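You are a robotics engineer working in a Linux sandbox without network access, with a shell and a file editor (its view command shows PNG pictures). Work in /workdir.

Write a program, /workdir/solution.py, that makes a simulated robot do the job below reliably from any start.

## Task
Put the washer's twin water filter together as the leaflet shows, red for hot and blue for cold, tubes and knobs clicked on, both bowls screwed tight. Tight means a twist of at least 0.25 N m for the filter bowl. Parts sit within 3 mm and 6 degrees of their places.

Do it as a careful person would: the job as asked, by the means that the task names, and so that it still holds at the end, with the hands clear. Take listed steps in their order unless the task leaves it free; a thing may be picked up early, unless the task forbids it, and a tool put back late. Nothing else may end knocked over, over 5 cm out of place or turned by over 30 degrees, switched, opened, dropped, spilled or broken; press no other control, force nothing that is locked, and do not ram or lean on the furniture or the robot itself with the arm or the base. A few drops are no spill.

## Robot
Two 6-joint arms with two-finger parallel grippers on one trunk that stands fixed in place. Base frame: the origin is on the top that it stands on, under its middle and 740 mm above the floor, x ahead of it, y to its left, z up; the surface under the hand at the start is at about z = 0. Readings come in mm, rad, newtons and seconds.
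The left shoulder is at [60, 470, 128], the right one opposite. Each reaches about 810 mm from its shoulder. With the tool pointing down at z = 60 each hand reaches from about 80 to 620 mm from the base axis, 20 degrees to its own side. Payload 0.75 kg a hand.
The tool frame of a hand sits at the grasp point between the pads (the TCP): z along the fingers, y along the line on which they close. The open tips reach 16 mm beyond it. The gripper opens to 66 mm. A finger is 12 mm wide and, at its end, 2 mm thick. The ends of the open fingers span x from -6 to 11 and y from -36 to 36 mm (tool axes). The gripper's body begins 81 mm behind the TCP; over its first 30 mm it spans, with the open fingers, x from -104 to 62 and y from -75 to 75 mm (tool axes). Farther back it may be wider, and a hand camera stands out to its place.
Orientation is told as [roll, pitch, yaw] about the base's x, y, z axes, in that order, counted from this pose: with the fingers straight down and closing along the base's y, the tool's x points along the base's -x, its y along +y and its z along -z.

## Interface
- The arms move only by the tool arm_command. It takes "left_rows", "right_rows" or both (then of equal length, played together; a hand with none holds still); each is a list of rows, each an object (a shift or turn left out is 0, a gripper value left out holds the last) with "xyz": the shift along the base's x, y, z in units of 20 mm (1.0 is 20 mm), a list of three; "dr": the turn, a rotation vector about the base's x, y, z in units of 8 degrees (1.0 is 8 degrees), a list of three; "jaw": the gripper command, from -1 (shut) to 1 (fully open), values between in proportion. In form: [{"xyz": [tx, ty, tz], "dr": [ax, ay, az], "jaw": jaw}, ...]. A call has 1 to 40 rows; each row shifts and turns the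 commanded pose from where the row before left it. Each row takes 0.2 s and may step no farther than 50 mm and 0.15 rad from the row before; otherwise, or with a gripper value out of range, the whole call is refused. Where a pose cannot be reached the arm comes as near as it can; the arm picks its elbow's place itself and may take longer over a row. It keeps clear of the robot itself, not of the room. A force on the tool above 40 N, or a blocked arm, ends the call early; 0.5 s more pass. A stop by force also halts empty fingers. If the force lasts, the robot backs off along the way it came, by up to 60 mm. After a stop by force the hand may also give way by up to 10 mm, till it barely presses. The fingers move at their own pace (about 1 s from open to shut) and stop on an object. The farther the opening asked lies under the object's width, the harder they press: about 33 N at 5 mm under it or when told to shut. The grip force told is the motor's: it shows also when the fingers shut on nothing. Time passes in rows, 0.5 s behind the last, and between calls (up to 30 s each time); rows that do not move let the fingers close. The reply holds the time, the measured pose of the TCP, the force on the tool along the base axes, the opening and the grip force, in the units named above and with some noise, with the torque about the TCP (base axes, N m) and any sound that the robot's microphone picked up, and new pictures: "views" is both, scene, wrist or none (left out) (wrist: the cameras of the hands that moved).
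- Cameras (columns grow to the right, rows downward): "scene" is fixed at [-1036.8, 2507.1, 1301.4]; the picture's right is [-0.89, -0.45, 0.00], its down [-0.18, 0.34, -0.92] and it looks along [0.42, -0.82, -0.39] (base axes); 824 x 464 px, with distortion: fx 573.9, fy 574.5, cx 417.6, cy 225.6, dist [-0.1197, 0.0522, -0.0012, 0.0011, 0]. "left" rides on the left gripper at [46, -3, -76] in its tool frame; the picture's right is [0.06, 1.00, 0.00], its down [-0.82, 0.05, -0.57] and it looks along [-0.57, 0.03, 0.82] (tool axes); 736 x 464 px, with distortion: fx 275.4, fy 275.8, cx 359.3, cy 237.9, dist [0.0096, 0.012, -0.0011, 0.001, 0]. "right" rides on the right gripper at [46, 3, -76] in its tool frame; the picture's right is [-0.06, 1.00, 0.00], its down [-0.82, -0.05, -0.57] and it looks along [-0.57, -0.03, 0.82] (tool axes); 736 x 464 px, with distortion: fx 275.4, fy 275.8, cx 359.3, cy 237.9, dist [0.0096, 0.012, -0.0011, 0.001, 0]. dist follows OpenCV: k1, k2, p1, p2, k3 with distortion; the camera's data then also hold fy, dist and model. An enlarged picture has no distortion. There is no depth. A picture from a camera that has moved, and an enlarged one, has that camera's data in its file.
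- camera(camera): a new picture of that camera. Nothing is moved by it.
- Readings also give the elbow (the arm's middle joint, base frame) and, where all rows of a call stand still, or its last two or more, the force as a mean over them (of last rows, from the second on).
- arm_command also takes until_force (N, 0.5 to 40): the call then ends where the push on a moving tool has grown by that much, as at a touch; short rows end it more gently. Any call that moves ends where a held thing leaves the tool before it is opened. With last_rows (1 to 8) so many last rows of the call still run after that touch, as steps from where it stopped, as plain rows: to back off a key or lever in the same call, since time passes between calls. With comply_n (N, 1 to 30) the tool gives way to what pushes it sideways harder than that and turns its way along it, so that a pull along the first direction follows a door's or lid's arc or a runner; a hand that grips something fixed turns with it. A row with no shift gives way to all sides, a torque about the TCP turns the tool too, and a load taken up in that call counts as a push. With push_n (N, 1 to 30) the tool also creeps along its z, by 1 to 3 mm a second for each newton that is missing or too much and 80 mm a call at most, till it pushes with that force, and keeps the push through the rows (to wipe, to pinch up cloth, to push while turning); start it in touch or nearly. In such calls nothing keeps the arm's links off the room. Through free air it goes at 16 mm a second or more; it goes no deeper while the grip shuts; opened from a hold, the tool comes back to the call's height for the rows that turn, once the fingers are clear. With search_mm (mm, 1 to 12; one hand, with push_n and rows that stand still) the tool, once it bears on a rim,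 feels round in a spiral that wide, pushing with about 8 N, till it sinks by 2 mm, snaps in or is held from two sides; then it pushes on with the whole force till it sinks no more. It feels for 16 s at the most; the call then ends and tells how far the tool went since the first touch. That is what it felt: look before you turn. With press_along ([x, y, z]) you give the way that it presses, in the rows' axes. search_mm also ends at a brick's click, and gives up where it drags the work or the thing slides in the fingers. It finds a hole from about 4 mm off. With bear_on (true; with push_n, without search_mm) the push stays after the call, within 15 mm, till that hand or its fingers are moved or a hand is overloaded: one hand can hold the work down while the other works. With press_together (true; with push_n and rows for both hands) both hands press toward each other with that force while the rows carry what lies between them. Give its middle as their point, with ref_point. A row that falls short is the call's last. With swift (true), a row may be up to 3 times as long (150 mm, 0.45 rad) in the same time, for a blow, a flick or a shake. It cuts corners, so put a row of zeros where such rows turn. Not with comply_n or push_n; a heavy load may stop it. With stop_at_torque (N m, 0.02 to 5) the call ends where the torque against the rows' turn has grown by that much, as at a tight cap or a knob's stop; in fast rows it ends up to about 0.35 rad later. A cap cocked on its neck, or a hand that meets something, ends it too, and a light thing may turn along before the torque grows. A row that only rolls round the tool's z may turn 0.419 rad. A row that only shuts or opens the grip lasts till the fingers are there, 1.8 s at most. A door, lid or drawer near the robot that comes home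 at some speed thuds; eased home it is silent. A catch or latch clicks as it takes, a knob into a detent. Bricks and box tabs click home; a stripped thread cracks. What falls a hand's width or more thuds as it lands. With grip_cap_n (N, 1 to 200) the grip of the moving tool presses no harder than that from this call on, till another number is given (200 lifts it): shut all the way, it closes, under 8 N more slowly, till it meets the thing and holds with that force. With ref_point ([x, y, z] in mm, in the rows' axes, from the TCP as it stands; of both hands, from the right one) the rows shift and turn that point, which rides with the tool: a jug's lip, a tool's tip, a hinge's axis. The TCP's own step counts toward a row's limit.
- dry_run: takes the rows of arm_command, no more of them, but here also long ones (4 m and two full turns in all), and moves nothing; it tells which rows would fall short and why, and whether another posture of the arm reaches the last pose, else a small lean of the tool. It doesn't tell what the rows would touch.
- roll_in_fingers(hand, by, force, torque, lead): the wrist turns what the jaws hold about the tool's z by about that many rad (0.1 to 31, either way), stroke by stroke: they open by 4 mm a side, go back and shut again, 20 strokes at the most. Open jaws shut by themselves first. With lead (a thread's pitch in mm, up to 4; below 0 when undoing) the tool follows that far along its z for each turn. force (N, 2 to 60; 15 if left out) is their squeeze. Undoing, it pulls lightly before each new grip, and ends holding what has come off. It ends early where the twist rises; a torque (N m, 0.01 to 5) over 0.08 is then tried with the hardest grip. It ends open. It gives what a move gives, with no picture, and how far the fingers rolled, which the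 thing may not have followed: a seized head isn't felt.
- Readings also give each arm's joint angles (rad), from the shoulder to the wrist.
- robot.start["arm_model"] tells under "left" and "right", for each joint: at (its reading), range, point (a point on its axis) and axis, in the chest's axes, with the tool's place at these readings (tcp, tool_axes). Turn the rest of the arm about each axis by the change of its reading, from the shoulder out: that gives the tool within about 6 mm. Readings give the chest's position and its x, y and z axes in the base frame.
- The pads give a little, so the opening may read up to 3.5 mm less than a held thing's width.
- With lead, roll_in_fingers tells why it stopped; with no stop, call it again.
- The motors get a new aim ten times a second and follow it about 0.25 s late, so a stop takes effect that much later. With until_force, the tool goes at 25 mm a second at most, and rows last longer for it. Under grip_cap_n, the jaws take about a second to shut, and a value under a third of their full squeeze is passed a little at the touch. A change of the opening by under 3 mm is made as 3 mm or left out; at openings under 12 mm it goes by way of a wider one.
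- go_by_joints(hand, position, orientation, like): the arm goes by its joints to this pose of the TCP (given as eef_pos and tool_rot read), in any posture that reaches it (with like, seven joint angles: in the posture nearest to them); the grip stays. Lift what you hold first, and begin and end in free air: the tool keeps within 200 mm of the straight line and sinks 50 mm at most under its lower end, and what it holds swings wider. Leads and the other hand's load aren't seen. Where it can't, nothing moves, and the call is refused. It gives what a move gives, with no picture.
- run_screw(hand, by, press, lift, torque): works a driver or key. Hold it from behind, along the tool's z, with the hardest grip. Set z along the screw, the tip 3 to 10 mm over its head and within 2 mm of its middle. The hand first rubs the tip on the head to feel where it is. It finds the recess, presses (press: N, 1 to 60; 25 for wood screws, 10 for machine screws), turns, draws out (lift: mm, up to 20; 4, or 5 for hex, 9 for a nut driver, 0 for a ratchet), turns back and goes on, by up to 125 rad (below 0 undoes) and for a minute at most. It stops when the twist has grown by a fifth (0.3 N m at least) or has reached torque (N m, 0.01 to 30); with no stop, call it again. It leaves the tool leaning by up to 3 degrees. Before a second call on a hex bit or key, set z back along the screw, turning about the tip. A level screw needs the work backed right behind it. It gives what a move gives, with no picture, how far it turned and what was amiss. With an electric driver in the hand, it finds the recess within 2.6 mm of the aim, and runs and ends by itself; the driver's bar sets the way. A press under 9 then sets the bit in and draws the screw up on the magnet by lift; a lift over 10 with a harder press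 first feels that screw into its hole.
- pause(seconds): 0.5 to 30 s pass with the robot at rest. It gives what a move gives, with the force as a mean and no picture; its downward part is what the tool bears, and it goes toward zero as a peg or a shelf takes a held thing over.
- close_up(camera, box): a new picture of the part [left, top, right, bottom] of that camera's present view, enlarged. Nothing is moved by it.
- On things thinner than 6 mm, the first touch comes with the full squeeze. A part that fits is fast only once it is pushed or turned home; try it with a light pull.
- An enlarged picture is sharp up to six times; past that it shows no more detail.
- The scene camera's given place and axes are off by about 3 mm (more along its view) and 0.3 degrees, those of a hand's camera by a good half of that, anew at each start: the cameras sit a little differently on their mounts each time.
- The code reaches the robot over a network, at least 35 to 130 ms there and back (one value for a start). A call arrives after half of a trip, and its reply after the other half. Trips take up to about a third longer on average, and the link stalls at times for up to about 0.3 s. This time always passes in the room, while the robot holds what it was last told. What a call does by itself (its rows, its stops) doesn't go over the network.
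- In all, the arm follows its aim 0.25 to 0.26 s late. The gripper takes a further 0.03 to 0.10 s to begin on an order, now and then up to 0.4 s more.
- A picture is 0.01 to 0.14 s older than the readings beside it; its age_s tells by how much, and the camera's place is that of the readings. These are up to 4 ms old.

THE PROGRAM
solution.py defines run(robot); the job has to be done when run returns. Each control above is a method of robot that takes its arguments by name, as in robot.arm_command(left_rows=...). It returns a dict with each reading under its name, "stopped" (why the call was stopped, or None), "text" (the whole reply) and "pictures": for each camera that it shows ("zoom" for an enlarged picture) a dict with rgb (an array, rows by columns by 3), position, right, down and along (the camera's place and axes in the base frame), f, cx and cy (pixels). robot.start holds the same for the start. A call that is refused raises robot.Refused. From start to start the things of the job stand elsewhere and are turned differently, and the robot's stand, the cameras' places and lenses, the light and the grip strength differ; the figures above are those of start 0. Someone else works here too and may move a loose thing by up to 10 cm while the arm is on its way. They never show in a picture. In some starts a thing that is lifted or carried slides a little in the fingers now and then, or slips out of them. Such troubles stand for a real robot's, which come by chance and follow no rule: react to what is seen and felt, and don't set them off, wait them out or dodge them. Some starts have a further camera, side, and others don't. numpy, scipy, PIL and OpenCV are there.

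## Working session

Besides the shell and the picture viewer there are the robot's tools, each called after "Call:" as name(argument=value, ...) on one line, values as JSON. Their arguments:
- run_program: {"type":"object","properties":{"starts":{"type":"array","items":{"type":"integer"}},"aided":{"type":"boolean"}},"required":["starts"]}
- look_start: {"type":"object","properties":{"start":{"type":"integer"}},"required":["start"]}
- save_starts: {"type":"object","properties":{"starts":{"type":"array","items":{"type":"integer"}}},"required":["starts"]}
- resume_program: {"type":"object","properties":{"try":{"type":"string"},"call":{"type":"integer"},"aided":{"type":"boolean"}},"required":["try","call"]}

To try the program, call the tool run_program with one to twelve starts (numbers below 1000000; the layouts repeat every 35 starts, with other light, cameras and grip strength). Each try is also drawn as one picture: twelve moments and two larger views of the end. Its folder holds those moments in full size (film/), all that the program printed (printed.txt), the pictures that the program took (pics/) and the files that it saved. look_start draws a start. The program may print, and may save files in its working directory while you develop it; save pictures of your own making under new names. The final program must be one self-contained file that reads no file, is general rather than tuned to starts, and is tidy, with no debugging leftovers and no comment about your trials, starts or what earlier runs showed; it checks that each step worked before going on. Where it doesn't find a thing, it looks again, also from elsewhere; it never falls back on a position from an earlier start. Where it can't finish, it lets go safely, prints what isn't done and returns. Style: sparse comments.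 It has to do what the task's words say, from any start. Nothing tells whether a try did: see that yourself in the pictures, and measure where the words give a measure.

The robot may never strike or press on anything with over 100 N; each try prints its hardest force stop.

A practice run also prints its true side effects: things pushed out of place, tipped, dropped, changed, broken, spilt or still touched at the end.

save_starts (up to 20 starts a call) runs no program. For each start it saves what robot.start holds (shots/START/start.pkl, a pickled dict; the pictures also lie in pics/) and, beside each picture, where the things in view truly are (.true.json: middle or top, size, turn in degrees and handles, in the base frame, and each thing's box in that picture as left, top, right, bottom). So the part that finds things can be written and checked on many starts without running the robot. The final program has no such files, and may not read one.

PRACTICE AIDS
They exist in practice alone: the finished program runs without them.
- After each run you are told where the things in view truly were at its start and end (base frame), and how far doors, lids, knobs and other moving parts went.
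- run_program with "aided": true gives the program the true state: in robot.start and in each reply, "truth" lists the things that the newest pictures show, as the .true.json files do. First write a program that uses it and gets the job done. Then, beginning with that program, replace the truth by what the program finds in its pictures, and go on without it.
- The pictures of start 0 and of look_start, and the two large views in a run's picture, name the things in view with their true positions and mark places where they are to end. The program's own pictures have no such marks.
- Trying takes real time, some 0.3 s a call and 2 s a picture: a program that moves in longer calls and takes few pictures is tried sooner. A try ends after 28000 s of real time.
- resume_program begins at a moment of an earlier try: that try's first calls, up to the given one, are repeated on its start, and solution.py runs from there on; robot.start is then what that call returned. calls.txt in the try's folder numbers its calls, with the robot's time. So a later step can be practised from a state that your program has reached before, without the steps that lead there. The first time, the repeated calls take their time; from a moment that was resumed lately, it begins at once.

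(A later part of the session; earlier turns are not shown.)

```bash
cd /workdir && cat src/e_hand.py src/f_space.py src/f_world.py
```

```text
TABLE = grid(np.arange(0.0, 560, 8), np.arange(-560.0, 561, 8), [0.0])


class Trouble(Exception):
    """A step did not work out; the job looks again and tries anew."""


class Lost(Trouble):
    """A part was not found anywhere."""


def between(A, B, t):
    return frame(rot(rotvec(B[:3, :3] @ A[:3, :3].T) * t) @ A[:3, :3], A[:3, 3] + t * (B[:3, 3] - A[:3, 3]))


def steps(A, B, shift, turn):
    return max(norm(B[:3, 3] - A[:3, 3]) / shift, norm(rotvec(B[:3, :3] @ A[:3, :3].T)) / turn)


def pose_of(picture):
    return frame(squared(np.c_[picture["right"], picture["down"], picture["along"]]), picture["position"])


class Hand:
    """One arm with its gripper and camera. Poses and joint angles are the calibrated ones."""

    # Friction keeps each joint about this far behind its command, whichever way it goes.
    SLACK = np.array([0.002, 0.013, 0.007, 0.004, 0.004, 0.002])

    def __init__(self, robot, name, index, calibration):
        self.robot, self.name, self.index, self.calibration = robot, name, index, calibration
        self.arm = Arm(robot.start["arm_model"][name], np.array(robot.start["chest position"]))
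        self.angles, self.load, self.tone, self.gain = None, None, None, 1.0
        self.way, self.lead, self.slack, self.clicked = np.zeros(6), np.zeros(6), self.SLACK, False
        self.take(robot.start)
        picture = robot.start["pictures"][name]
        self.mount = inv(self.pose) @ pose_of(picture)

    def take(self, reply):
        angles = np.array(reply[self.name + "_joint angles"])[[0, 1, 3, 4, 5, 6]] * self.arm.signs
        if self.angles is not None:
            self.calibration.travelled(self.index, angles - self.angles)
        self.angles, self.opening = angles, reply[self.name + "_grip_width"]
        self.force, self.torque = np.array(reply[self.name + "_force"]), np.array(reply[self.name + "_wrist_torque"])
        self.clicked |= any(line.startswith("heard") and ("snap" in line or "click" in line)
                            for line in reply["text"].splitlines())
        return reply

    @property
    def q(self):
        return self.angles + self.calibration.errors(self.index)

    @property
    def pose(self):
        return self.arm.pose(self.q)

    @property
    def camera(self):
        return self.pose @ self.mount

    def camera_with(self, errors):
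        return self.arm.pose(self.angles + errors) @ self.mount

    def command(self, rows, **options):
        for first in range(0, len(rows), 40):
            try:
                reply = self.take(self.robot.arm_command(**{self.name + "_rows": rows[first:first + 40]}, **options))
            except self.robot.Refused as error:
                raise Trouble(str(error)) from error
            if reply["stopped"]:
                break
        return reply

    def follow(self, path, **options):
        """Runs through joint angles, a row for each, leading every joint by its slack."""
        start, before, errors = self.q, self.way, self.calibration.errors(self.index)
        reached, rows, command = start, [], start - errors + self.lead
        aim = self.arm.pose(command)
        for q in path:
            goes = ((q - reached) * self.way > 0) | (np.abs(q - reached) > 0.0012)
            self.way, reached = np.where(goes, np.sign(q - reached), self.way), np.where(goes, q, reached)
            command = np.where(goes, reached - errors + self.slack * self.way, command)
            last, aim = aim, self.arm.pose(command)
            count = int(steps(last, aim, 49, 0.147)) + 1
            rows += [{"xyz": list((aim[:3, 3] - last[:3, 3]) / 20 / count),
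                      "dr": list(rotvec(aim[:3, :3] @ last[:3, :3].T) / (8 * DEG) / count)}] * count
        reply = self.command(rows, **options)
        overshoot = (self.q - reached) * self.way * (self.way * before < 0) * (norm(reached - start) < 0.06)
        self.slack = np.clip(self.slack - 0.3 * overshoot, 0.3 * self.SLACK, 1.3 * self.SLACK)
        trust = 0.5 * np.exp(-norm(reached - start) / 0.2)
        self.lead = trust * (command - self.angles) + (1 - trust) * self.slack * self.way
        if reply["stopped"]:
            self.way, self.lead = np.zeros(6), np.zeros(6)
            raise Trouble(reply["stopped"])
        return reply

    def ease(self, goal, point, within, tries=8):
        """Closes in on a pose with a point of the tool. Elbow and wrist do the last part, as they move more finely."""
        for _ in range(tries):
            q, here = self.q, apply(self.pose, point)
            miss = apply(goal, point) - here
            if norm(miss * [1, 1, 0.7]) < within:
                break
            if norm(miss) > 7:
                self.slide(goal, 5)
            else:
                effects = np.transpose([apply(self.arm.pose(q + 1e-4 * e), point) - here for e in np.eye(6)[2:5]])
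                self.follow([q + np.r_[0, 0, np.linalg.lstsq(effects, 1e-4 * miss, 0.05)[0], 0]])

    def line(self, goal, speed):
        """Joint angles along a straight line, `speed` mm apart."""
        start = self.pose
        count = int(steps(start, goal, speed, 0.12)) + 1
        path = [self.arm.solve(between(start, goal, (k + 1) / count), 0.2) for k in range(count)]
        if any(q is None for q in path):
            raise Trouble("out of reach")
        return path

    def slide(self, goal, speed=20, **options):
        return self.follow(self.line(goal, speed), **options)

    def rise(self, height):
        """Goes straight up, as far as the arm reaches."""
        poses = [shifted(self.pose, Z * z) for z in np.arange(height, 5, -10)]
        goal = next((T for T in poses if self.arm.solve(T, 0.12) is not None), None)
        if goal is not None:
            self.slide(goal, 12)

    def press(self, force, rows, **options):
        """Creeps straight down till the tool pushes with that force."""
        down = self.arm.pose(self.angles)[:3, :3] @ -self.pose[2, :3]
        reply = self.command([{"xyz": [0, 0, 0]}] * rows, push_n=force, press_along=list(down), **options)
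        self.way, self.lead = np.zeros(6), np.zeros(6)
        return reply

    def rest(self):
        return self.command([{"xyz": [0, 0, 0]}] * 4)

    def jaws(self, opening, **options):
        return self.command([{"jaw": float(np.clip(opening / 33 - 1, -1, 1))}], **options)

    def shoot(self):
        """A picture, scaled so that the bare table is (1, 1, 1)."""
        picture = self.command([{"xyz": [0, 0, 0]}], views="wrist")["pictures"][self.name]
        shot = Shot(picture, self.mount, self.opening)
        table = apply(inv(self.camera), TABLE)
        table = table[shot.shows(table)]
        if len(table) > 100:
            colours = shot.sample(shot.image, shot.project(table)) + 1
            self.tone = np.median(colours, 0) if self.tone is None else self.tone
            ratios = np.log(colours / self.tone)
            bare = np.ptp(ratios, axis=1) < 0.08
            if bare.sum() > 50:
                self.gain = np.exp(np.clip(np.percentile(ratios[bare].mean(1), 60), -0.4, 0.4))
        shot.image /= np.float32(self.tone * self.gain)
        return shot

    def measure_mount(self):
        """Finds the camera's true place on the gripper from the outline of the open fingers."""
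        shot = self.shoot()
        shot.free[:] = 1
        fit = shot.align(lambda eye: finger_outline(self.opening), inv(self.mount), spread(2, 2, 2, 0.2, 0.2, 0.2),
                         (20, 12, 6, 3, 2), least=0.03)
        if fit.support > 0.6:
            self.mount = inv(fit.pose)
        return fit.support > 0.6

    def holds(self):
        width = 4.4 if self.load.kind is SEAL else 2 * self.load.kind.radius
        return max(1.5, width - 6) < self.opening < width + 5

    def sight_load(self, shot, again=False):
        """Measures how the held part sits in the fingers. Again: keeps the last measure unless it has slid."""
        load = self.load
        if not self.holds():
            raise Trouble(f"the {load} is not in the fingers")
        pose = inv(self.mount) @ load.pose
        fit = shot.lock(load.outline, [pose], load.leeway(PINCH, 2.5, 1.5, 3, 2, 4, 2))
        if again:
            same = shot.align(load.outline, pose, spread(*[0.05] * 6), (2,))
            fit = same if same.support > fit.support - 0.2 else fit
        elif fit.support < 0.38:
            swung = [inv(self.mount) @ frame(rot(Y * a * DEG), PINCH + z * Z) @ frame(p=-PINCH) @ load.pose
                     for a, z in grid(range(-45, 46, 15), (-15, 0, 15))]
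            wide = shot.lock(load.outline, swung, load.leeway(PINCH, 6, 1.5, 6, 3, 6, 3), tries=20000)
            fit = wide if wide.support > max(fit.support + 0.15, 0.45) else fit
        self.lfit = fit
        seen = fit.support > (0.18 if again else 0.3)
        if seen:
            load.move(self.mount @ fit.pose)
        return seen

    def roll(self, by, pace, **options):
        """Turns the last joint alone, `pace` rad a row."""
        count = int(abs(by) / pace) + 1
        turn = self.arm.pose(self.angles + self.lead)[:3, 2] * by / count / (8 * DEG)
        reply = self.command([{"dr": list(turn)}] * count, **options)
        if options:
            self.way, self.lead = np.zeros(6), np.zeros(6)
        return reply


TRUNK = [Solid(np.zeros(3), Z, 50, 85), Solid(70 * Z, unit([-0.3, 0, 1]), 28, 480),
         Solid(np.array([-130.0, 0, 520]), Z, 70, 200)]
PINCH, TIPS = np.array([1.5, 0, 10]), np.array([4, 0, 16.6])


def backed(T, distance):
    return shifted(T, -distance * T[:3, 2])


def rod(a, b, radius):
    return Solid(a, unit(b - a), radius, norm(b - a))


def arm_base(arm):
    foot = flat(arm.shoulder)
    return [Solid(foot, Z, 112, 22), Solid(foot, Z, 72, 170), Box(frame(p=foot - 130 * X), np.array([70, 55, 80]))]


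def arm_links(arm, q):
    elbow, wrist, T = arm.links(q)
    return [rod(arm.shoulder, elbow, 50), rod(elbow, wrist, 50), rod(apply(T, 17 * Z), apply(T, -230 * Z), 115)]


def gripper_cloud(opening):
    """Points on the gripper in the tool's frame, each with the radius of a ball around it."""
    back, along, out, side = grid([0, 6, 13, 21, 30, 40, 52, 65, 80], [0, 0.5, 1], [0, 1], [-1, 1]).T
    fingers = np.c_[(10 + 0.18 * back) * along - (3 + 0.36 * back) * (1 - along),
                    side * (opening / 2 + out * (2.5 + 0.42 * back)), 16.6 - back, 0.04 * back]
    face = grid(np.linspace(-100, 58, 11), np.linspace(-71, 71, 10), [-87], [7])
    camera = grid([46, 64], [-18, 0, 18], [-80], [10])
    housing = grid(np.linspace(-80, 40, 4), [-52, 0, 52], [-112, -145], [28])
    return np.vstack([fingers, face, camera, housing])


def distances(points, obstacle):
    if isinstance(obstacle, Box):
        beyond = np.abs(apply(inv(obstacle.pose), points)) - obstacle.half
    else:
        e = points - obstacle.foot
        z = e @ obstacle.axis
        beyond = np.c_[np.sqrt(np.maximum((e * e).sum(1) - z * z, 0)) - obstacle.radius,
                       np.maximum(-z, z - obstacle.length)]
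    return np.sqrt((np.maximum(beyond, 0) ** 2).sum(1)) + np.minimum(beyond.max(1), 0)


class Space:
    """Clearances of one arm, and of what it holds, among obstacles."""

    def __init__(self, arm, obstacles, opening, load=None):
        self.arm, self.obstacles, self.cloud = arm, obstacles, gripper_cloud(opening)
        if load is not None:
            self.cloud = np.vstack([self.cloud, np.c_[load, np.zeros(len(load))]])

    def gap(self, q, low=False):
        """The least clearance. Height counts for less than room; in `low` moves only where it runs out."""
        elbow, wrist, T = self.arm.links(q)
        links = np.linspace(wrist, elbow, 8)
        points = np.vstack([apply(T, self.cloud[:, :3]), links])
        radii = np.r_[self.cloud[:, 3], np.full(len(links), 45)]
        least = (points[:, 2] - radii).min()
        least = min(least, 15 + least / 5)
        if low:
            least = 60 if (points[:, 2] - 2.5 * np.minimum(radii, 7) - np.maximum(radii - 7, 0)).min() > 0 else -1
        outer = np.array([distances(np.vstack([apply(T, -60 * Z), links]), o).min() for o in self.obstacles])
        for k in np.argsort(outer):
            if outer[k] - 170 < min(least, 60):
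                least = min(least, (distances(points, self.obstacles[k]) - radii).min())
        return least

    def along(self, poses, slack=0.0):
        """The least clearance over low tool poses; -inf if one is out of reach."""
        qs = [self.arm.solve(T, slack) for T in poses]
        if any(q is None for q in qs) or np.ptp(qs, axis=0).max() > 1.5:
            return -np.inf
        return min(self.gap(q, True) for q in qs)

    def ways_up(self, q):
        T = self.arm.pose(q)
        lifts = [self.arm.solve(shifted(T, Z * height), 0.05) for height in (40, 100, 170)]
        raised = q.copy()
        raised[1:5] = -0.2, 1.55, q[3], np.clip(q[1] + q[2] + q[4] - 1.35, 0.9, 1.9)
        return [q] + [lift for lift in lifts if lift is not None and np.abs(lift - q).max() < 1] + [raised]

    def leg(self, a, b):
        """Samples of a straight leg in joint space: joint angles, clearances, and their spacing in mm."""
        length = norm((b - a) * [520, 480, 380, 220, 220, 110])
        qs = np.linspace(a, b, int(length / 25) + 2)
        return qs, np.array([self.gap(q) for q in qs]), length / (len(qs) - 1)

    def route(self, start, goal, speed):
        """Joint angles for each row of a roomy way, going slowly where it is tight; None if there is none."""
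        nodes = self.ways_up(start) + self.ways_up(goal)[::-1]
        best = [(0.0, [])] + [(np.inf, None)] * (len(nodes) - 1)
        for i, k in itertools.combinations(range(len(nodes)), 2):
            if best[i][0] + 100 * norm(nodes[k] - nodes[i]) < min(best[k][0], best[-1][0]):
                qs, gaps, step = self.leg(nodes[i], nodes[k])
                cost = best[i][0] + 30 + step * np.sum(1 + (np.maximum(40 - gaps[1:], 0) / 12) ** 4)
                if cost < best[k][0] and gaps[1:].min() > min(2, gaps[0]):
                    best[k] = cost, best[i][1] + [(qs, gaps)]
            if i == 0 and k == len(nodes) - 1 and best[k][1] and best[k][1][0][1].min() > 40:
                break
        if best[-1][1] is None:
            return None
        path = []
        for qs, gaps in best[-1][1]:
            poses = [self.arm.pose(q) for q in qs]
            paces = np.clip(np.minimum(gaps[1:], gaps[:-1]), 12, speed)
            rows = np.cumsum([0] + [steps(A, B, pace, pace / 330) for A, B, pace in zip(poses, poses[1:], paces)])
            at = np.interp(np.linspace(0, rows[-1], int(rows[-1]) + 2)[1:], rows, np.linspace(0, 1, len(qs)))
            path += [qs[0] + t * (qs[-1] - qs[0]) for t in at]
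        return path


STEPS = [(kind, colour) for kind in (SEAL, TUBE, CARTRIDGE, BOWL, KNOB) for colour in SIDES]


def seat_of(kind, colour):
    return frame(p=(SIDES[colour] * (VALVE if kind is KNOB else HEAD), 0, kind.seat))


def part_for(kind, colour):
    return kind, colour if kind in (CARTRIDGE, KNOB) else None


class World:
    """What stands on the table, and how it is found in views."""

    def __init__(self):
        self.calibration, self.found_manifold = Calibration(), False
        self.loose, self.fitted, self.leaflet, self.emptied = [], [], [], []

    @property
    def manifold(self):
        return self.calibration.manifold()

    def manifold_bodies(self):
        stems = [Solid(s * VALVE * X, Z, 4, STEM_TOP) for s in (-1, 1)]
        bodies = [moved(self.manifold, solid) for solid in BRASS_SOLIDS + stems]
        return bodies + [Box(self.manifold @ frame(p=5 * Z), np.array([160, 60, 5]))] if self.found_manifold else []

    def labels(self):
        return [Box(self.manifold @ frame(p=(s * 90, -46, 10)), np.array([63, 15, 1])) for s in (-1, 1)]

    def parts(self, without=None):
        """All parts and blocks but one, given as a loose thing or as a step."""
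        fitted = [Thing(*step, self.manifold @ seat_of(*step)) for step in self.fitted if step != without]
        return fitted + [thing for thing in self.loose if thing is not without]

    def hiding(self, view, thing=None):
        """What may hide a thing, or else the manifold, in the camera's frame."""
        solids = view.robot + [other.solid for other in self.parts(thing) if other.kind not in (BLOCK, SEAL)]
        solids += self.manifold_bodies() if thing else []
        return [moved(inv(view.camera), solid) for solid in solids if isinstance(solid, Solid)]

    def take_away(self, thing):
        self.loose.remove(thing)
        self.emptied.append(thing.block)

    def missing(self, held):
        """Kind and colour of each thing that should be on the table and has not been found there."""
        wanted = [part_for(*step) for step in STEPS if step not in self.fitted] + [(BLOCK, None)] * 2
        for thing in self.loose + held:
            wanted.remove(part_for(thing.kind, thing.colour))
        return wanted

    def match(self, view, thing, poses, play):
        """Fits a resting thing near one of these poses: its pose, the support, and the share of it in view."""
        guess = Thing(thing.kind, None, poses[0])
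        prior = guess.leeway(guess.centre, play, play, 0.7, 0.5, 0.5, 8)
        solids = self.hiding(view, thing)
        solids += [moved(inv(view.camera), thing.block.solid._replace(radius=26))] if thing.block else []
        fit = view.shot.lock(thing.outline, [inv(view.camera) @ pose for pose in poses], prior, solids, thing.contrast)
        pose = view.camera @ fit.pose
        rests = abs(pose[2, 3] - guess.pose[2, 3]) < 16 and abs(angle(pose[:3, 2], Z) - angle(guess.axis, Z)) < 0.2
        return pose, fit.support * rests, fit.seen / len(thing.outline(inv(fit.pose)[:3, 3]).points)

    def shown(self, view, thing):
        """The share of a thing that a view should show."""
        points = apply(inv(view.camera), skin(thing.solid))
        return np.mean(view.shot.shows(points) & ~blocked(np.zeros(3), points, self.hiding(view, thing)))

    def best_views(self, views, thing):
        rated = [(self.shown(view, thing), norm(view.camera[:3, 3] - thing.centre), view) for view in views]
        rated = sorted([r for r in rated if r[0] > 0.6 and r[1] < 700], key=lambda r: r[1] / r[0] ** 2)
        return [view for _, _, view in rated[:3]]

    def sight(self, view, thing):
        """Measures a loose thing from near by; False if it is not seen there."""
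        thing = thing.block or thing
        tilt, tries = (5, 8000) if thing.fallen else (1.5, 2000)
        prior, solids = thing.leeway(thing.centre, 4, 4, 3, tilt, tilt, 4), self.hiding(view, thing)
        fit = view.shot.lock(thing.outline, [inv(view.camera) @ thing.pose], prior, solids, thing.contrast, tries)
        self.fit = fit
        if fit.support > 0.4:
            thing.move(view.camera @ fit.pose)
        return fit.support > 0.4

    def confirm(self, views, thing):
        """Measures a thing in the best views of it and gives their support, NaN if no view should show it."""
        fits = [self.match(view, thing, [thing.pose], 7) for view in self.best_views(views, thing)]
        good = [pose for pose, support, _ in fits if support > 0.55]
        if good and not thing.block:
            thing.move(good[0])
        return np.median([support for _, support, _ in fits]) if fits else np.nan

    def explain(self, views, view, material, ray, wanted):
        """The wanted thing that accounts best for a patch, with its merit."""
        best, colour = (0.5, None), material if material in PAINTS else None
        for kind, mark in MARKS[material]:
            for tilt, trust in TILTS[kind].items() if (kind, colour) in wanted else ():
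                poses = list(stances(kind, mark, tilt, view.camera[:3, 3], ray))
                thing = Thing(kind, colour, poses[0])
                if trust < best[0] or any(distances(thing.centre[None], box) < 0 for box in self.leaflet):
                    continue
                thing.pose, support, share = self.match(view, thing, poses, 9)
                if support * min(share + 0.4, 1) > 0.5:
                    best = max(best, (trust * self.confirm(views, thing), thing), key=lambda pair: pair[0])
                LOG.append((material, 0, kind.name, tilt, support, best[0], thing.centre))
        return best

    def candidates(self, views, material, wanted):
        """Things that account for the patches of a material, each with its merit."""
        known = [thing.solid for thing in self.parts()] + self.labels()
        known += [] if material in PAINTS else self.leaflet
        known += self.manifold_bodies() if material in ("wood", "grey") else []
        seeds, found = [(*patch, view) for view in views for patch in patches(view, material, known)], []
        for distance, ray, view in sorted(seeds, key=lambda seed: seed[0]):
            eye = view.camera[:3, 3]
            explained = [thing.solid._replace(radius=thing.kind.radius + 8) for _, thing in found]
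            if not blocked(eye, np.array([eye + 2 * distance * ray]), explained)[0]:
                found += [pair for pair in [self.explain(views, view, material, ray, wanted)] if pair[1]]
        return found

    def hunt(self, views, kind, colour, point):
        """Things that a fallen part may be, in any pose round a point, each with its merit."""
        known = [thing.solid for thing in self.parts()] + self.leaflet + (self.labels() if colour else [])
        found = []
        for score, pose in sweep(evidence_in(views, kind, colour, known), kind, point):
            if kind is TUBE:
                pose = max(pose, flipped(pose, 47.5), key=lambda T: sum(plain_end(view, T) for view in views))
            thing = Thing(kind, colour, pose, fallen=True)
            if kind is not TUBE and score > 0.25:
                for view in self.best_views(views, thing)[::-1]:
                    self.sight(view, thing)
                support = self.confirm(views, thing)
                score = max(support, (support + score) / 2)
            if kind in (SEAL, CARTRIDGE) and thing.axis[2] < 0:
                thing.pose = flipped(thing.pose, kind.length / 2)
            found += [(score, thing)] if score > 0.55 else []
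        return sorted(found, key=lambda pair: -pair[0])[:1]

    def adopt(self, found, held):
        for merit, thing in sorted(found, key=lambda pair: -pair[0]):
            thing.merit = merit
            alone = all(norm(thing.centre - other.centre) > 20 for other in self.parts())
            if alone and (thing.kind, thing.colour) in self.missing(held):
                self.loose.append(thing)
            else: LOG.append(('extra', 0, thing.kind.name, 0, merit, 0, thing.centre))

    def update(self, views, held, point=None):
        """Measures the known things anew and looks for missing ones, round a point also for fallen ones.

        One view alone does not rule a thing out.
        """
        supports = {thing: self.confirm(views, thing) for thing in self.loose if not thing.block}
        doubted = [thing for thing in self.loose if supports[thing.block or thing] < 0.4]
        LOG.extend(('confirm', 0, t.kind.name, 0, s, 0, t.centre) for t, s in supports.items())
        self.loose = [thing for thing in self.loose if thing not in doubted]
        for material, marks in MARKS.items():
            if material == "red" and point is not None:
                for kind, colour in [part for part in self.missing(held) if part[0] in SIGNS]:
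                    self.adopt(self.hunt(views, kind, colour, point), held)
            wanted = self.missing(held)
            if any((kind, material if material in PAINTS else None) in wanted for kind, _ in marks):
                self.adopt(self.candidates(views, material, wanted), held)
            if material == "wood" and (TUBE, None) in wanted:
                tubes = [Thing(TUBE, None, None, thing) for thing in self.loose
                         if thing.kind is BLOCK and thing not in self.emptied]
                rated = [(self.confirm(views, tube), tube) for tube in tubes]
                LOG.extend(('intube', 0, 'tube', 0, s, 0, t.centre) for s, t in rated)
                self.adopt([pair for pair in rated if pair[0] > 0.3], held)
        if len(views) == 1:
            self.adopt([(0, thing) for thing in doubted if not thing.block], held)
            self.adopt([(0, thing) for thing in doubted if thing.block in self.loose], held)
LOG=[]
```

```bash
cd /workdir && cat src/g_bench.py src/h_plan.py
```

```text
# Places to look from, high over the table: heading from the shoulder, reach, the tool's lean and roll.
VIEWS = [(-45, 240, 0, -45), (-60, 240, 0, 0), (-75, 400, 0, -45), (-60, 240, 0, 45), (-30, 240, 0, 45),
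         (-15, 240, 0, -45), (15, 320, 15, -90)]
MORE_VIEWS = [(-90, 240, 0, 45), (-100, 300, 0, 0), (-60, 400, 15, 45), (-45, 440, 20, 0), (-25, 420, 20, -45),
              (-10, 400, 15, 45), (0, 200, -15, 0), (-45, 200, -15, 0), (20, 240, 0, 45)]


class Bench(World):
    """The table with the two hands that look at it and move over it."""

    def __init__(self, robot):
        super().__init__()
        self.hands = [Hand(robot, name, k, self.calibration) for k, name in enumerate(("left", "right"))]
        self.stand = TRUNK + [body for hand in self.hands for body in arm_base(hand.arm)]

    def other(self, hand):
        return self.hands[1 - hand.index]

    def other_arm(self, hand):
        return arm_links(self.other(hand).arm, self.other(hand).q)

    @property
    def held(self):
        return [hand.load for hand in self.hands if hand.load]

    @property
    def holder(self):
        return next((hand for hand in self.hands if hand.load), None)

    def obstacles(self, without=None):
        return self.stand + self.manifold_bodies() + self.leaflet + [thing.solid for thing in self.parts(without)]

    def space(self, hand, without=None, opening=66):
        return Space(hand.arm, self.obstacles(without), opening)

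    def travel(self, hand, goal):
        q, load = hand.arm.solve(goal, 0.05), hand.load
        space = Space(hand.arm, self.obstacles() + self.other_arm(hand), hand.opening, load and skin(load.solid))
        path = None if q is None else space.route(hand.q, q, 36 if load else 45)
        if path is None:
            raise Trouble("no free way")
        hand.follow(path)

    def park(self, hand):
        goal = frame(DOWN, hand.arm.shoulder + [240, 0, 170])
        if norm(hand.pose[:3, 3] - goal[:3, 3]) > 30:
            self.travel(hand, goal)

    def look(self, hand):
        """A new view, with the hand calibrated on the manifold where that shows; also whether it does."""
        shot = hand.shoot()
        robot = self.stand + self.other_arm(hand) + ([moved(hand.pose, hand.load.solid)] if hand.load else [])
        seen = self.sight_manifold(hand, View(shot, hand.camera, robot))
        return View(shot, hand.camera, robot), seen

    def sight_manifold(self, hand, view):
        """Calibrates on the manifold. Where it is not as expected, it is sought in the whole picture."""
        def fit_at(pose):
            self.mfit = view.shot.align(manifold_outline, inv(view.camera) @ pose, spread(20, 20, 20, 4, 4, 4),
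                                   (12, 9, 6, 4, 3, 2, 2), self.hiding(view), least=0.012)
            return self.mfit

        def observe(fit):
            return self.calibration.observe(hand.index, hand.camera_with, fit)

        if self.found_manifold:
            fit = fit_at(self.manifold)
            if fit.seen < 100 or (fit.support > 0.48 and observe(fit)):
                return fit.seen >= 100
        fitted, self.fitted = self.fitted, []
        fit = fit_at(search_manifold(view))
        self.fitted = fitted
        if fit.support < 0.6 or fit.seen < 150:
            return False
        if not (self.found_manifold and observe(fit)):
            self.calibration.place_manifold(view.camera @ fit.pose)
            self.found_manifold = True
            return observe(fit)
        return True

    @staticmethod
    def lookouts(hand, views):
        side = np.sign(hand.arm.shoulder[1])
        for heading, reach, lean, roll in views:
            T = frame(rot(-Y * lean * DEG) @ rot(Z * side * roll * DEG) @ DOWN, (reach, 0, 300))
            yield frame(rot(Z * side * heading * DEG), flat(hand.arm.shoulder)) @ T

    def lookouts_over(self, hand, point):
        """Poses that show the table round a point from different sides."""
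        reach, space = point - hand.arm.shoulder, self.space(hand)
        for side, lean, roll in ((30, 0, -70), (0, 0, -70), (0, 25, 0), (0, 0, 70), (-30, 0, 70)):
            turns = [rot(Z * np.arctan2(reach[1], reach[0])) @ rot([side * DEG, -(lean + more) * DEG, 0])
                     @ rot(Z * roll * DEG) @ DOWN for more in (0, 15, -15, 30, -30, 45)]
            poses = [backed(frame(R, flat(point) + 30 * R[:, 0]), 230) for R in turns]
            yield from [T for T in poses if space.along([T]) > 25][:1]

    def tour(self, hand, poses):
        """The views from those of the poses that the hand gets to."""
        self.park(self.other(hand))
        taken = []
        for T in poses:
            with contextlib.suppress(Trouble):
                self.travel(hand, T)
                taken.append((hand.angles, self.look(hand)[0]))
        return taken

    def survey(self, views):
        tours = [(hand, self.tour(hand, self.lookouts(hand, views))) for hand in self.hands]
        views = [view._replace(camera=hand.arm.pose(angles + self.calibration.lasting(hand.index)) @ hand.mount)
                 for hand, taken in tours for angles, view in taken]
        self.leaflet = self.leaflet or search_leaflet(views)
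        if self.found_manifold:
            self.update(views, self.held)

    def searches(self, point):
        """Looks round a point, then farther and farther afield, pausing after each look."""
        yield self.look_over(point)
        yield self.survey(VIEWS)
        for other in sorted(grid((130, 420), (-400, -130, 130, 400), [0]), key=lambda other: norm(other - point)):
            yield self.look_over(other)
        yield self.survey(MORE_VIEWS)

    def look_over(self, point):
        hand = min(self.hands, key=lambda hand: norm(point - hand.arm.shoulder) - 1000 * bool(hand.load))
        self.update([view for _, view in self.tour(hand, self.lookouts_over(hand, point))], self.held, point)


# `grip` is the tool's pose in the part's frame, `place` the part's pose on the table or, if `final`, on the manifold.
Plan = namedtuple("Plan", "cost hand thing grip place final")
SPINS = [frame(rot(Z * a)) for a in np.arange(24) * 15 * DEG]


def strain(arm, T, slack):
    """What speaks against a tool pose: a leaning tool, joints near their limits, a stretched arm."""
    q = arm.solve(T, slack) if T[2, 2] < -0.45 and abs(T[2, 1]) < 0.52 else None
    if q is None:
        return np.inf
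    margin = np.minimum(q - arm.LOW, arm.HIGH - q)
    cramp = 30 * np.maximum(0.3 - margin, 0).sum() + 80 * max(0.9 - q[2], 0)
    return 12 * angle(T[:3, 2], -Z) ** 2 + 25 * abs(T[2, 1]) + abs(q[5]) + cramp


def easiest(space, options, poses_of, least, ample=22, slack=0.0):
    """The cost and the choice among options (extra cost, tool pose, choice) that leave the least room or more."""
    best = np.inf, None
    ranked = [(extra + strain(space.arm, T, slack), T, choice) for extra, T, choice in options]
    for cost, T, choice in sorted(ranked, key=lambda option: option[0]):
        if cost >= best[0]:
            break
        room = space.along(poses_of(T), slack)
        cost += max(ample - room, 0) ** 2 / 12
        if room > least and cost < best[0]:
            best = cost, choice
    return best


def approach(T):
    return [T, backed(T, 35), backed(T, 75), shifted(T, 45 * Z)]


class Planner:
    """Chooses a hand and a grip that bring a part to its seat, or else to a handier place on the table."""

    def __init__(self, bench):
        self.bench = bench

    @staticmethod
    def ways_to_hold(kind):
        """Tool poses in the part's frame, all but for a turn about its axis."""
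        for tilt in range(-180, 180, 15):
            sideways = 30 < abs(tilt) < 150
            if kind is SEAL:
                pinches = [(0, side * SEAL_WALL, kind.grip - abs(tilt) / 30) for side in (-1, 1) if abs(tilt) <= 30]
            elif sideways:
                pinches = [(0, 0, 14)] if kind is KNOB else [(0, 0, share * kind.length) for share in (0.5, 0.68)]
            else:
                pinches = [(0, 0, kind.grip if abs(tilt) < 90 else max(kind.length - kind.grip, 12))]
            for pinch in pinches:
                between_pads = PINCH * [kind is not BOWL, 1, 1.35 if sideways and kind is TUBE else 1]
                yield frame(rot(Y * tilt * DEG) @ DOWN, pinch) @ frame(p=-between_pads)

    def grips(self, hand, thing, opening):
        """For each way to hold the thing that the hand can take: the cost and the grip."""
        space, found = self.bench.space(hand, thing, opening), []
        up = Z @ thing.pose[:3, :3]
        level = frame(rot(Z * np.arctan2(up[1], up[0])))
        for hold in self.ways_to_hold(thing.kind):
            grips = [level @ spin @ hold for spin in SPINS]
            cost, grip = easiest(space, [(0, thing.pose @ grip, grip) for grip in grips], approach, 3)
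            if grip is not None:
                found.append((cost, grip))
        return sorted(found, key=lambda option: option[0])

    def at_seat(self, hand, kind, colour, grip, without=None):
        """The cost and the part's pose on the manifold, turned the best way, for fitting it with that grip."""
        # A bowl has room to pass over the tube off centre, nearer to the arm.
        low, high = 62 if kind is SEAL else kind.seat + 8, kind.entry + (-12 if kind is BOWL else 10)
        entry = shifted(self.bench.manifold, Z * (high - kind.seat))
        # A seal goes on with the side away from the fingers lowest.
        hook = frame(rot(np.cross(unit(flat(apply(grip, PINCH))), Z) * 12 * DEG * (kind is SEAL)))
        outside = unit([SIDES[colour] * (2 if kind is KNOB else 1), -1, 0])
        options = [(-8 * (seat @ grip)[:3, 0] @ outside, entry @ seat @ grip, seat)
                   for seat in (seat_of(kind, colour) @ spin @ hook for spin in SPINS)]
        space, slack = self.bench.space(hand, without), 0.1 if hand.load else 0
        return easiest(space, options, lambda T: [T, shifted(T, Z * (low - high))], 2, 14, slack)

    def at_spot(self, hand, thing, grip, place):
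        """The same for setting the part down on the table in that pose, or turned about the vertical."""
        spot = frame(p=apply(place, Z * thing.kind.length / 2))
        reach = unit(flat(spot[:3, 3] - hand.arm.shoulder))
        # A lying part is best taken up again with its axis across the line from the shoulder.
        options = [(10 * abs(reach @ pose[:3, 2]), pose @ grip, pose)
                   for pose in (spot @ spin @ inv(spot) @ place for spin in SPINS)]
        return easiest(self.bench.space(hand, thing), options, approach, 5)

    def spots(self, thing, hands):
        """Free places on the table within easy reach of these hands, the best first."""
        points = grid(np.arange(20.0, 500, 20), np.arange(-400.0, 401, 20), [12.0])
        room = np.min([distances(points, obstacle) for obstacle in self.bench.obstacles(thing)], 0) - thing.kind.radius
        cost = np.maximum(80 - room, 0) ** 2 / 60 + np.where(room < 16, np.inf, 0)
        cost += np.linalg.norm(points - thing.centre, axis=1) / 40
        for hand in hands:
            reach = np.linalg.norm((points - hand.arm.shoulder)[:, :2], axis=1)
            cost += (np.maximum(reach - 450, 0) / 18) ** 2 + (np.maximum(300 - reach, 0) / 18) ** 2
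        chosen = []
        for k in np.argsort(cost)[:400]:
            if cost[k] < np.inf and all(norm(flat(points[k]) - other) > 35 for _, other in chosen):
                chosen.append((cost[k], flat(points[k])))
        return chosen[:6]

    def fetch(self, thing, colour):
        """The best plan for a loose thing, or None."""
        plans = [self.plan(thing, colour, {hand: self.grips(hand, thing, opening) for hand in self.bench.hands}, 35, [])
                 for opening in ((66, thing.kind.gape) if thing.fallen else (66,))]
        return min(filter(None, plans), key=lambda plan: plan.cost, default=None)

    def carry(self, hand, colour, direct):
        """The best plan for what a hand holds. At worst it is set down as it hangs in the fingers."""
        load = hand.load
        hanging = frame(DOWN) @ load.pose
        hanging = shifted(hanging, -apply(frame(DOWN), load.centre) * [1, 1, 0])
        hanging = shifted(hanging, -Z * skin(Thing(load.kind, None, hanging).solid)[:, 2].min())
        thing = Thing(load.kind, load.colour, hand.pose @ load.pose)
        plan = self.plan(thing, colour, {hand: [(0, inv(load.pose))]}, 120 * direct, [(400, hanging)])
        if plan is None:
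            raise Trouble(f"no room for the {load}")
        return plan

    def fitting(self, thing, colour, grips):
        """The best plan that fits a thing with one of these grips."""
        plans = [Plan(np.inf, *[None] * 5)]
        for hand in grips:
            for cost, grip in grips[hand]:
                tilt = angle(grip[:3, 2], -Z) / DEG
                if tilt < thing.kind.lean + 7:
                    more, place = self.at_seat(hand, thing.kind, colour, grip, thing)
                    plans.append(Plan(cost + tilt + more, hand, thing, grip, place, True))
        return min(plans, key=lambda plan: plan.cost)

    def ideal(self, thing, colour):
        """The best plan if the thing could be held in any way."""
        holds = [(0, hold) for hold in self.ways_to_hold(thing.kind)]
        return self.fitting(thing, colour, dict.fromkeys(self.bench.hands, holds))

    def plan(self, thing, colour, grips, fair, more_stances):
        """Fits the thing at once if that costs less than `fair`, and not at all if that is 0; else weighs up."""
        best = self.fitting(thing, colour, grips if fair else {})
        if best.cost < fair:
            return best
        kind, ideal = thing.kind, self.ideal(thing, colour)
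        lying = [] if kind is SEAL else [(120, frame(rot(Y * np.pi / 2), (-kind.length / 2, 0, kind.radius)))]
        for (extra, stance), hand in itertools.product([(45, frame())] + lying + more_stances, grips):
            extra += min(ideal.cost, 200)
            spots = self.spots(thing, {hand, ideal.hand or hand}) if extra < best.cost else []
            for (cost, grip), (far, spot) in itertools.product(grips[hand], spots):
                if cost + far + extra < best.cost:
                    more, place = self.at_spot(hand, thing, grip, shifted(self.rolled(stance, grip), spot))
                    plan = Plan(cost + far + extra + more, hand, thing, grip, place, False)
                    best = min(best, plan, key=lambda p: p.cost)
        return best if best.hand else None

    @staticmethod
    def rolled(stance, grip):
        """The stance, turned about the part's axis so that the fingers close level and come from above."""
        level = frame(rot(Z * np.arctan2(grip[0, 1], grip[1, 1])))
        return min((stance @ spin @ level for spin in SPINS[::12]), key=lambda pose: (pose @ grip)[2, 2])
```

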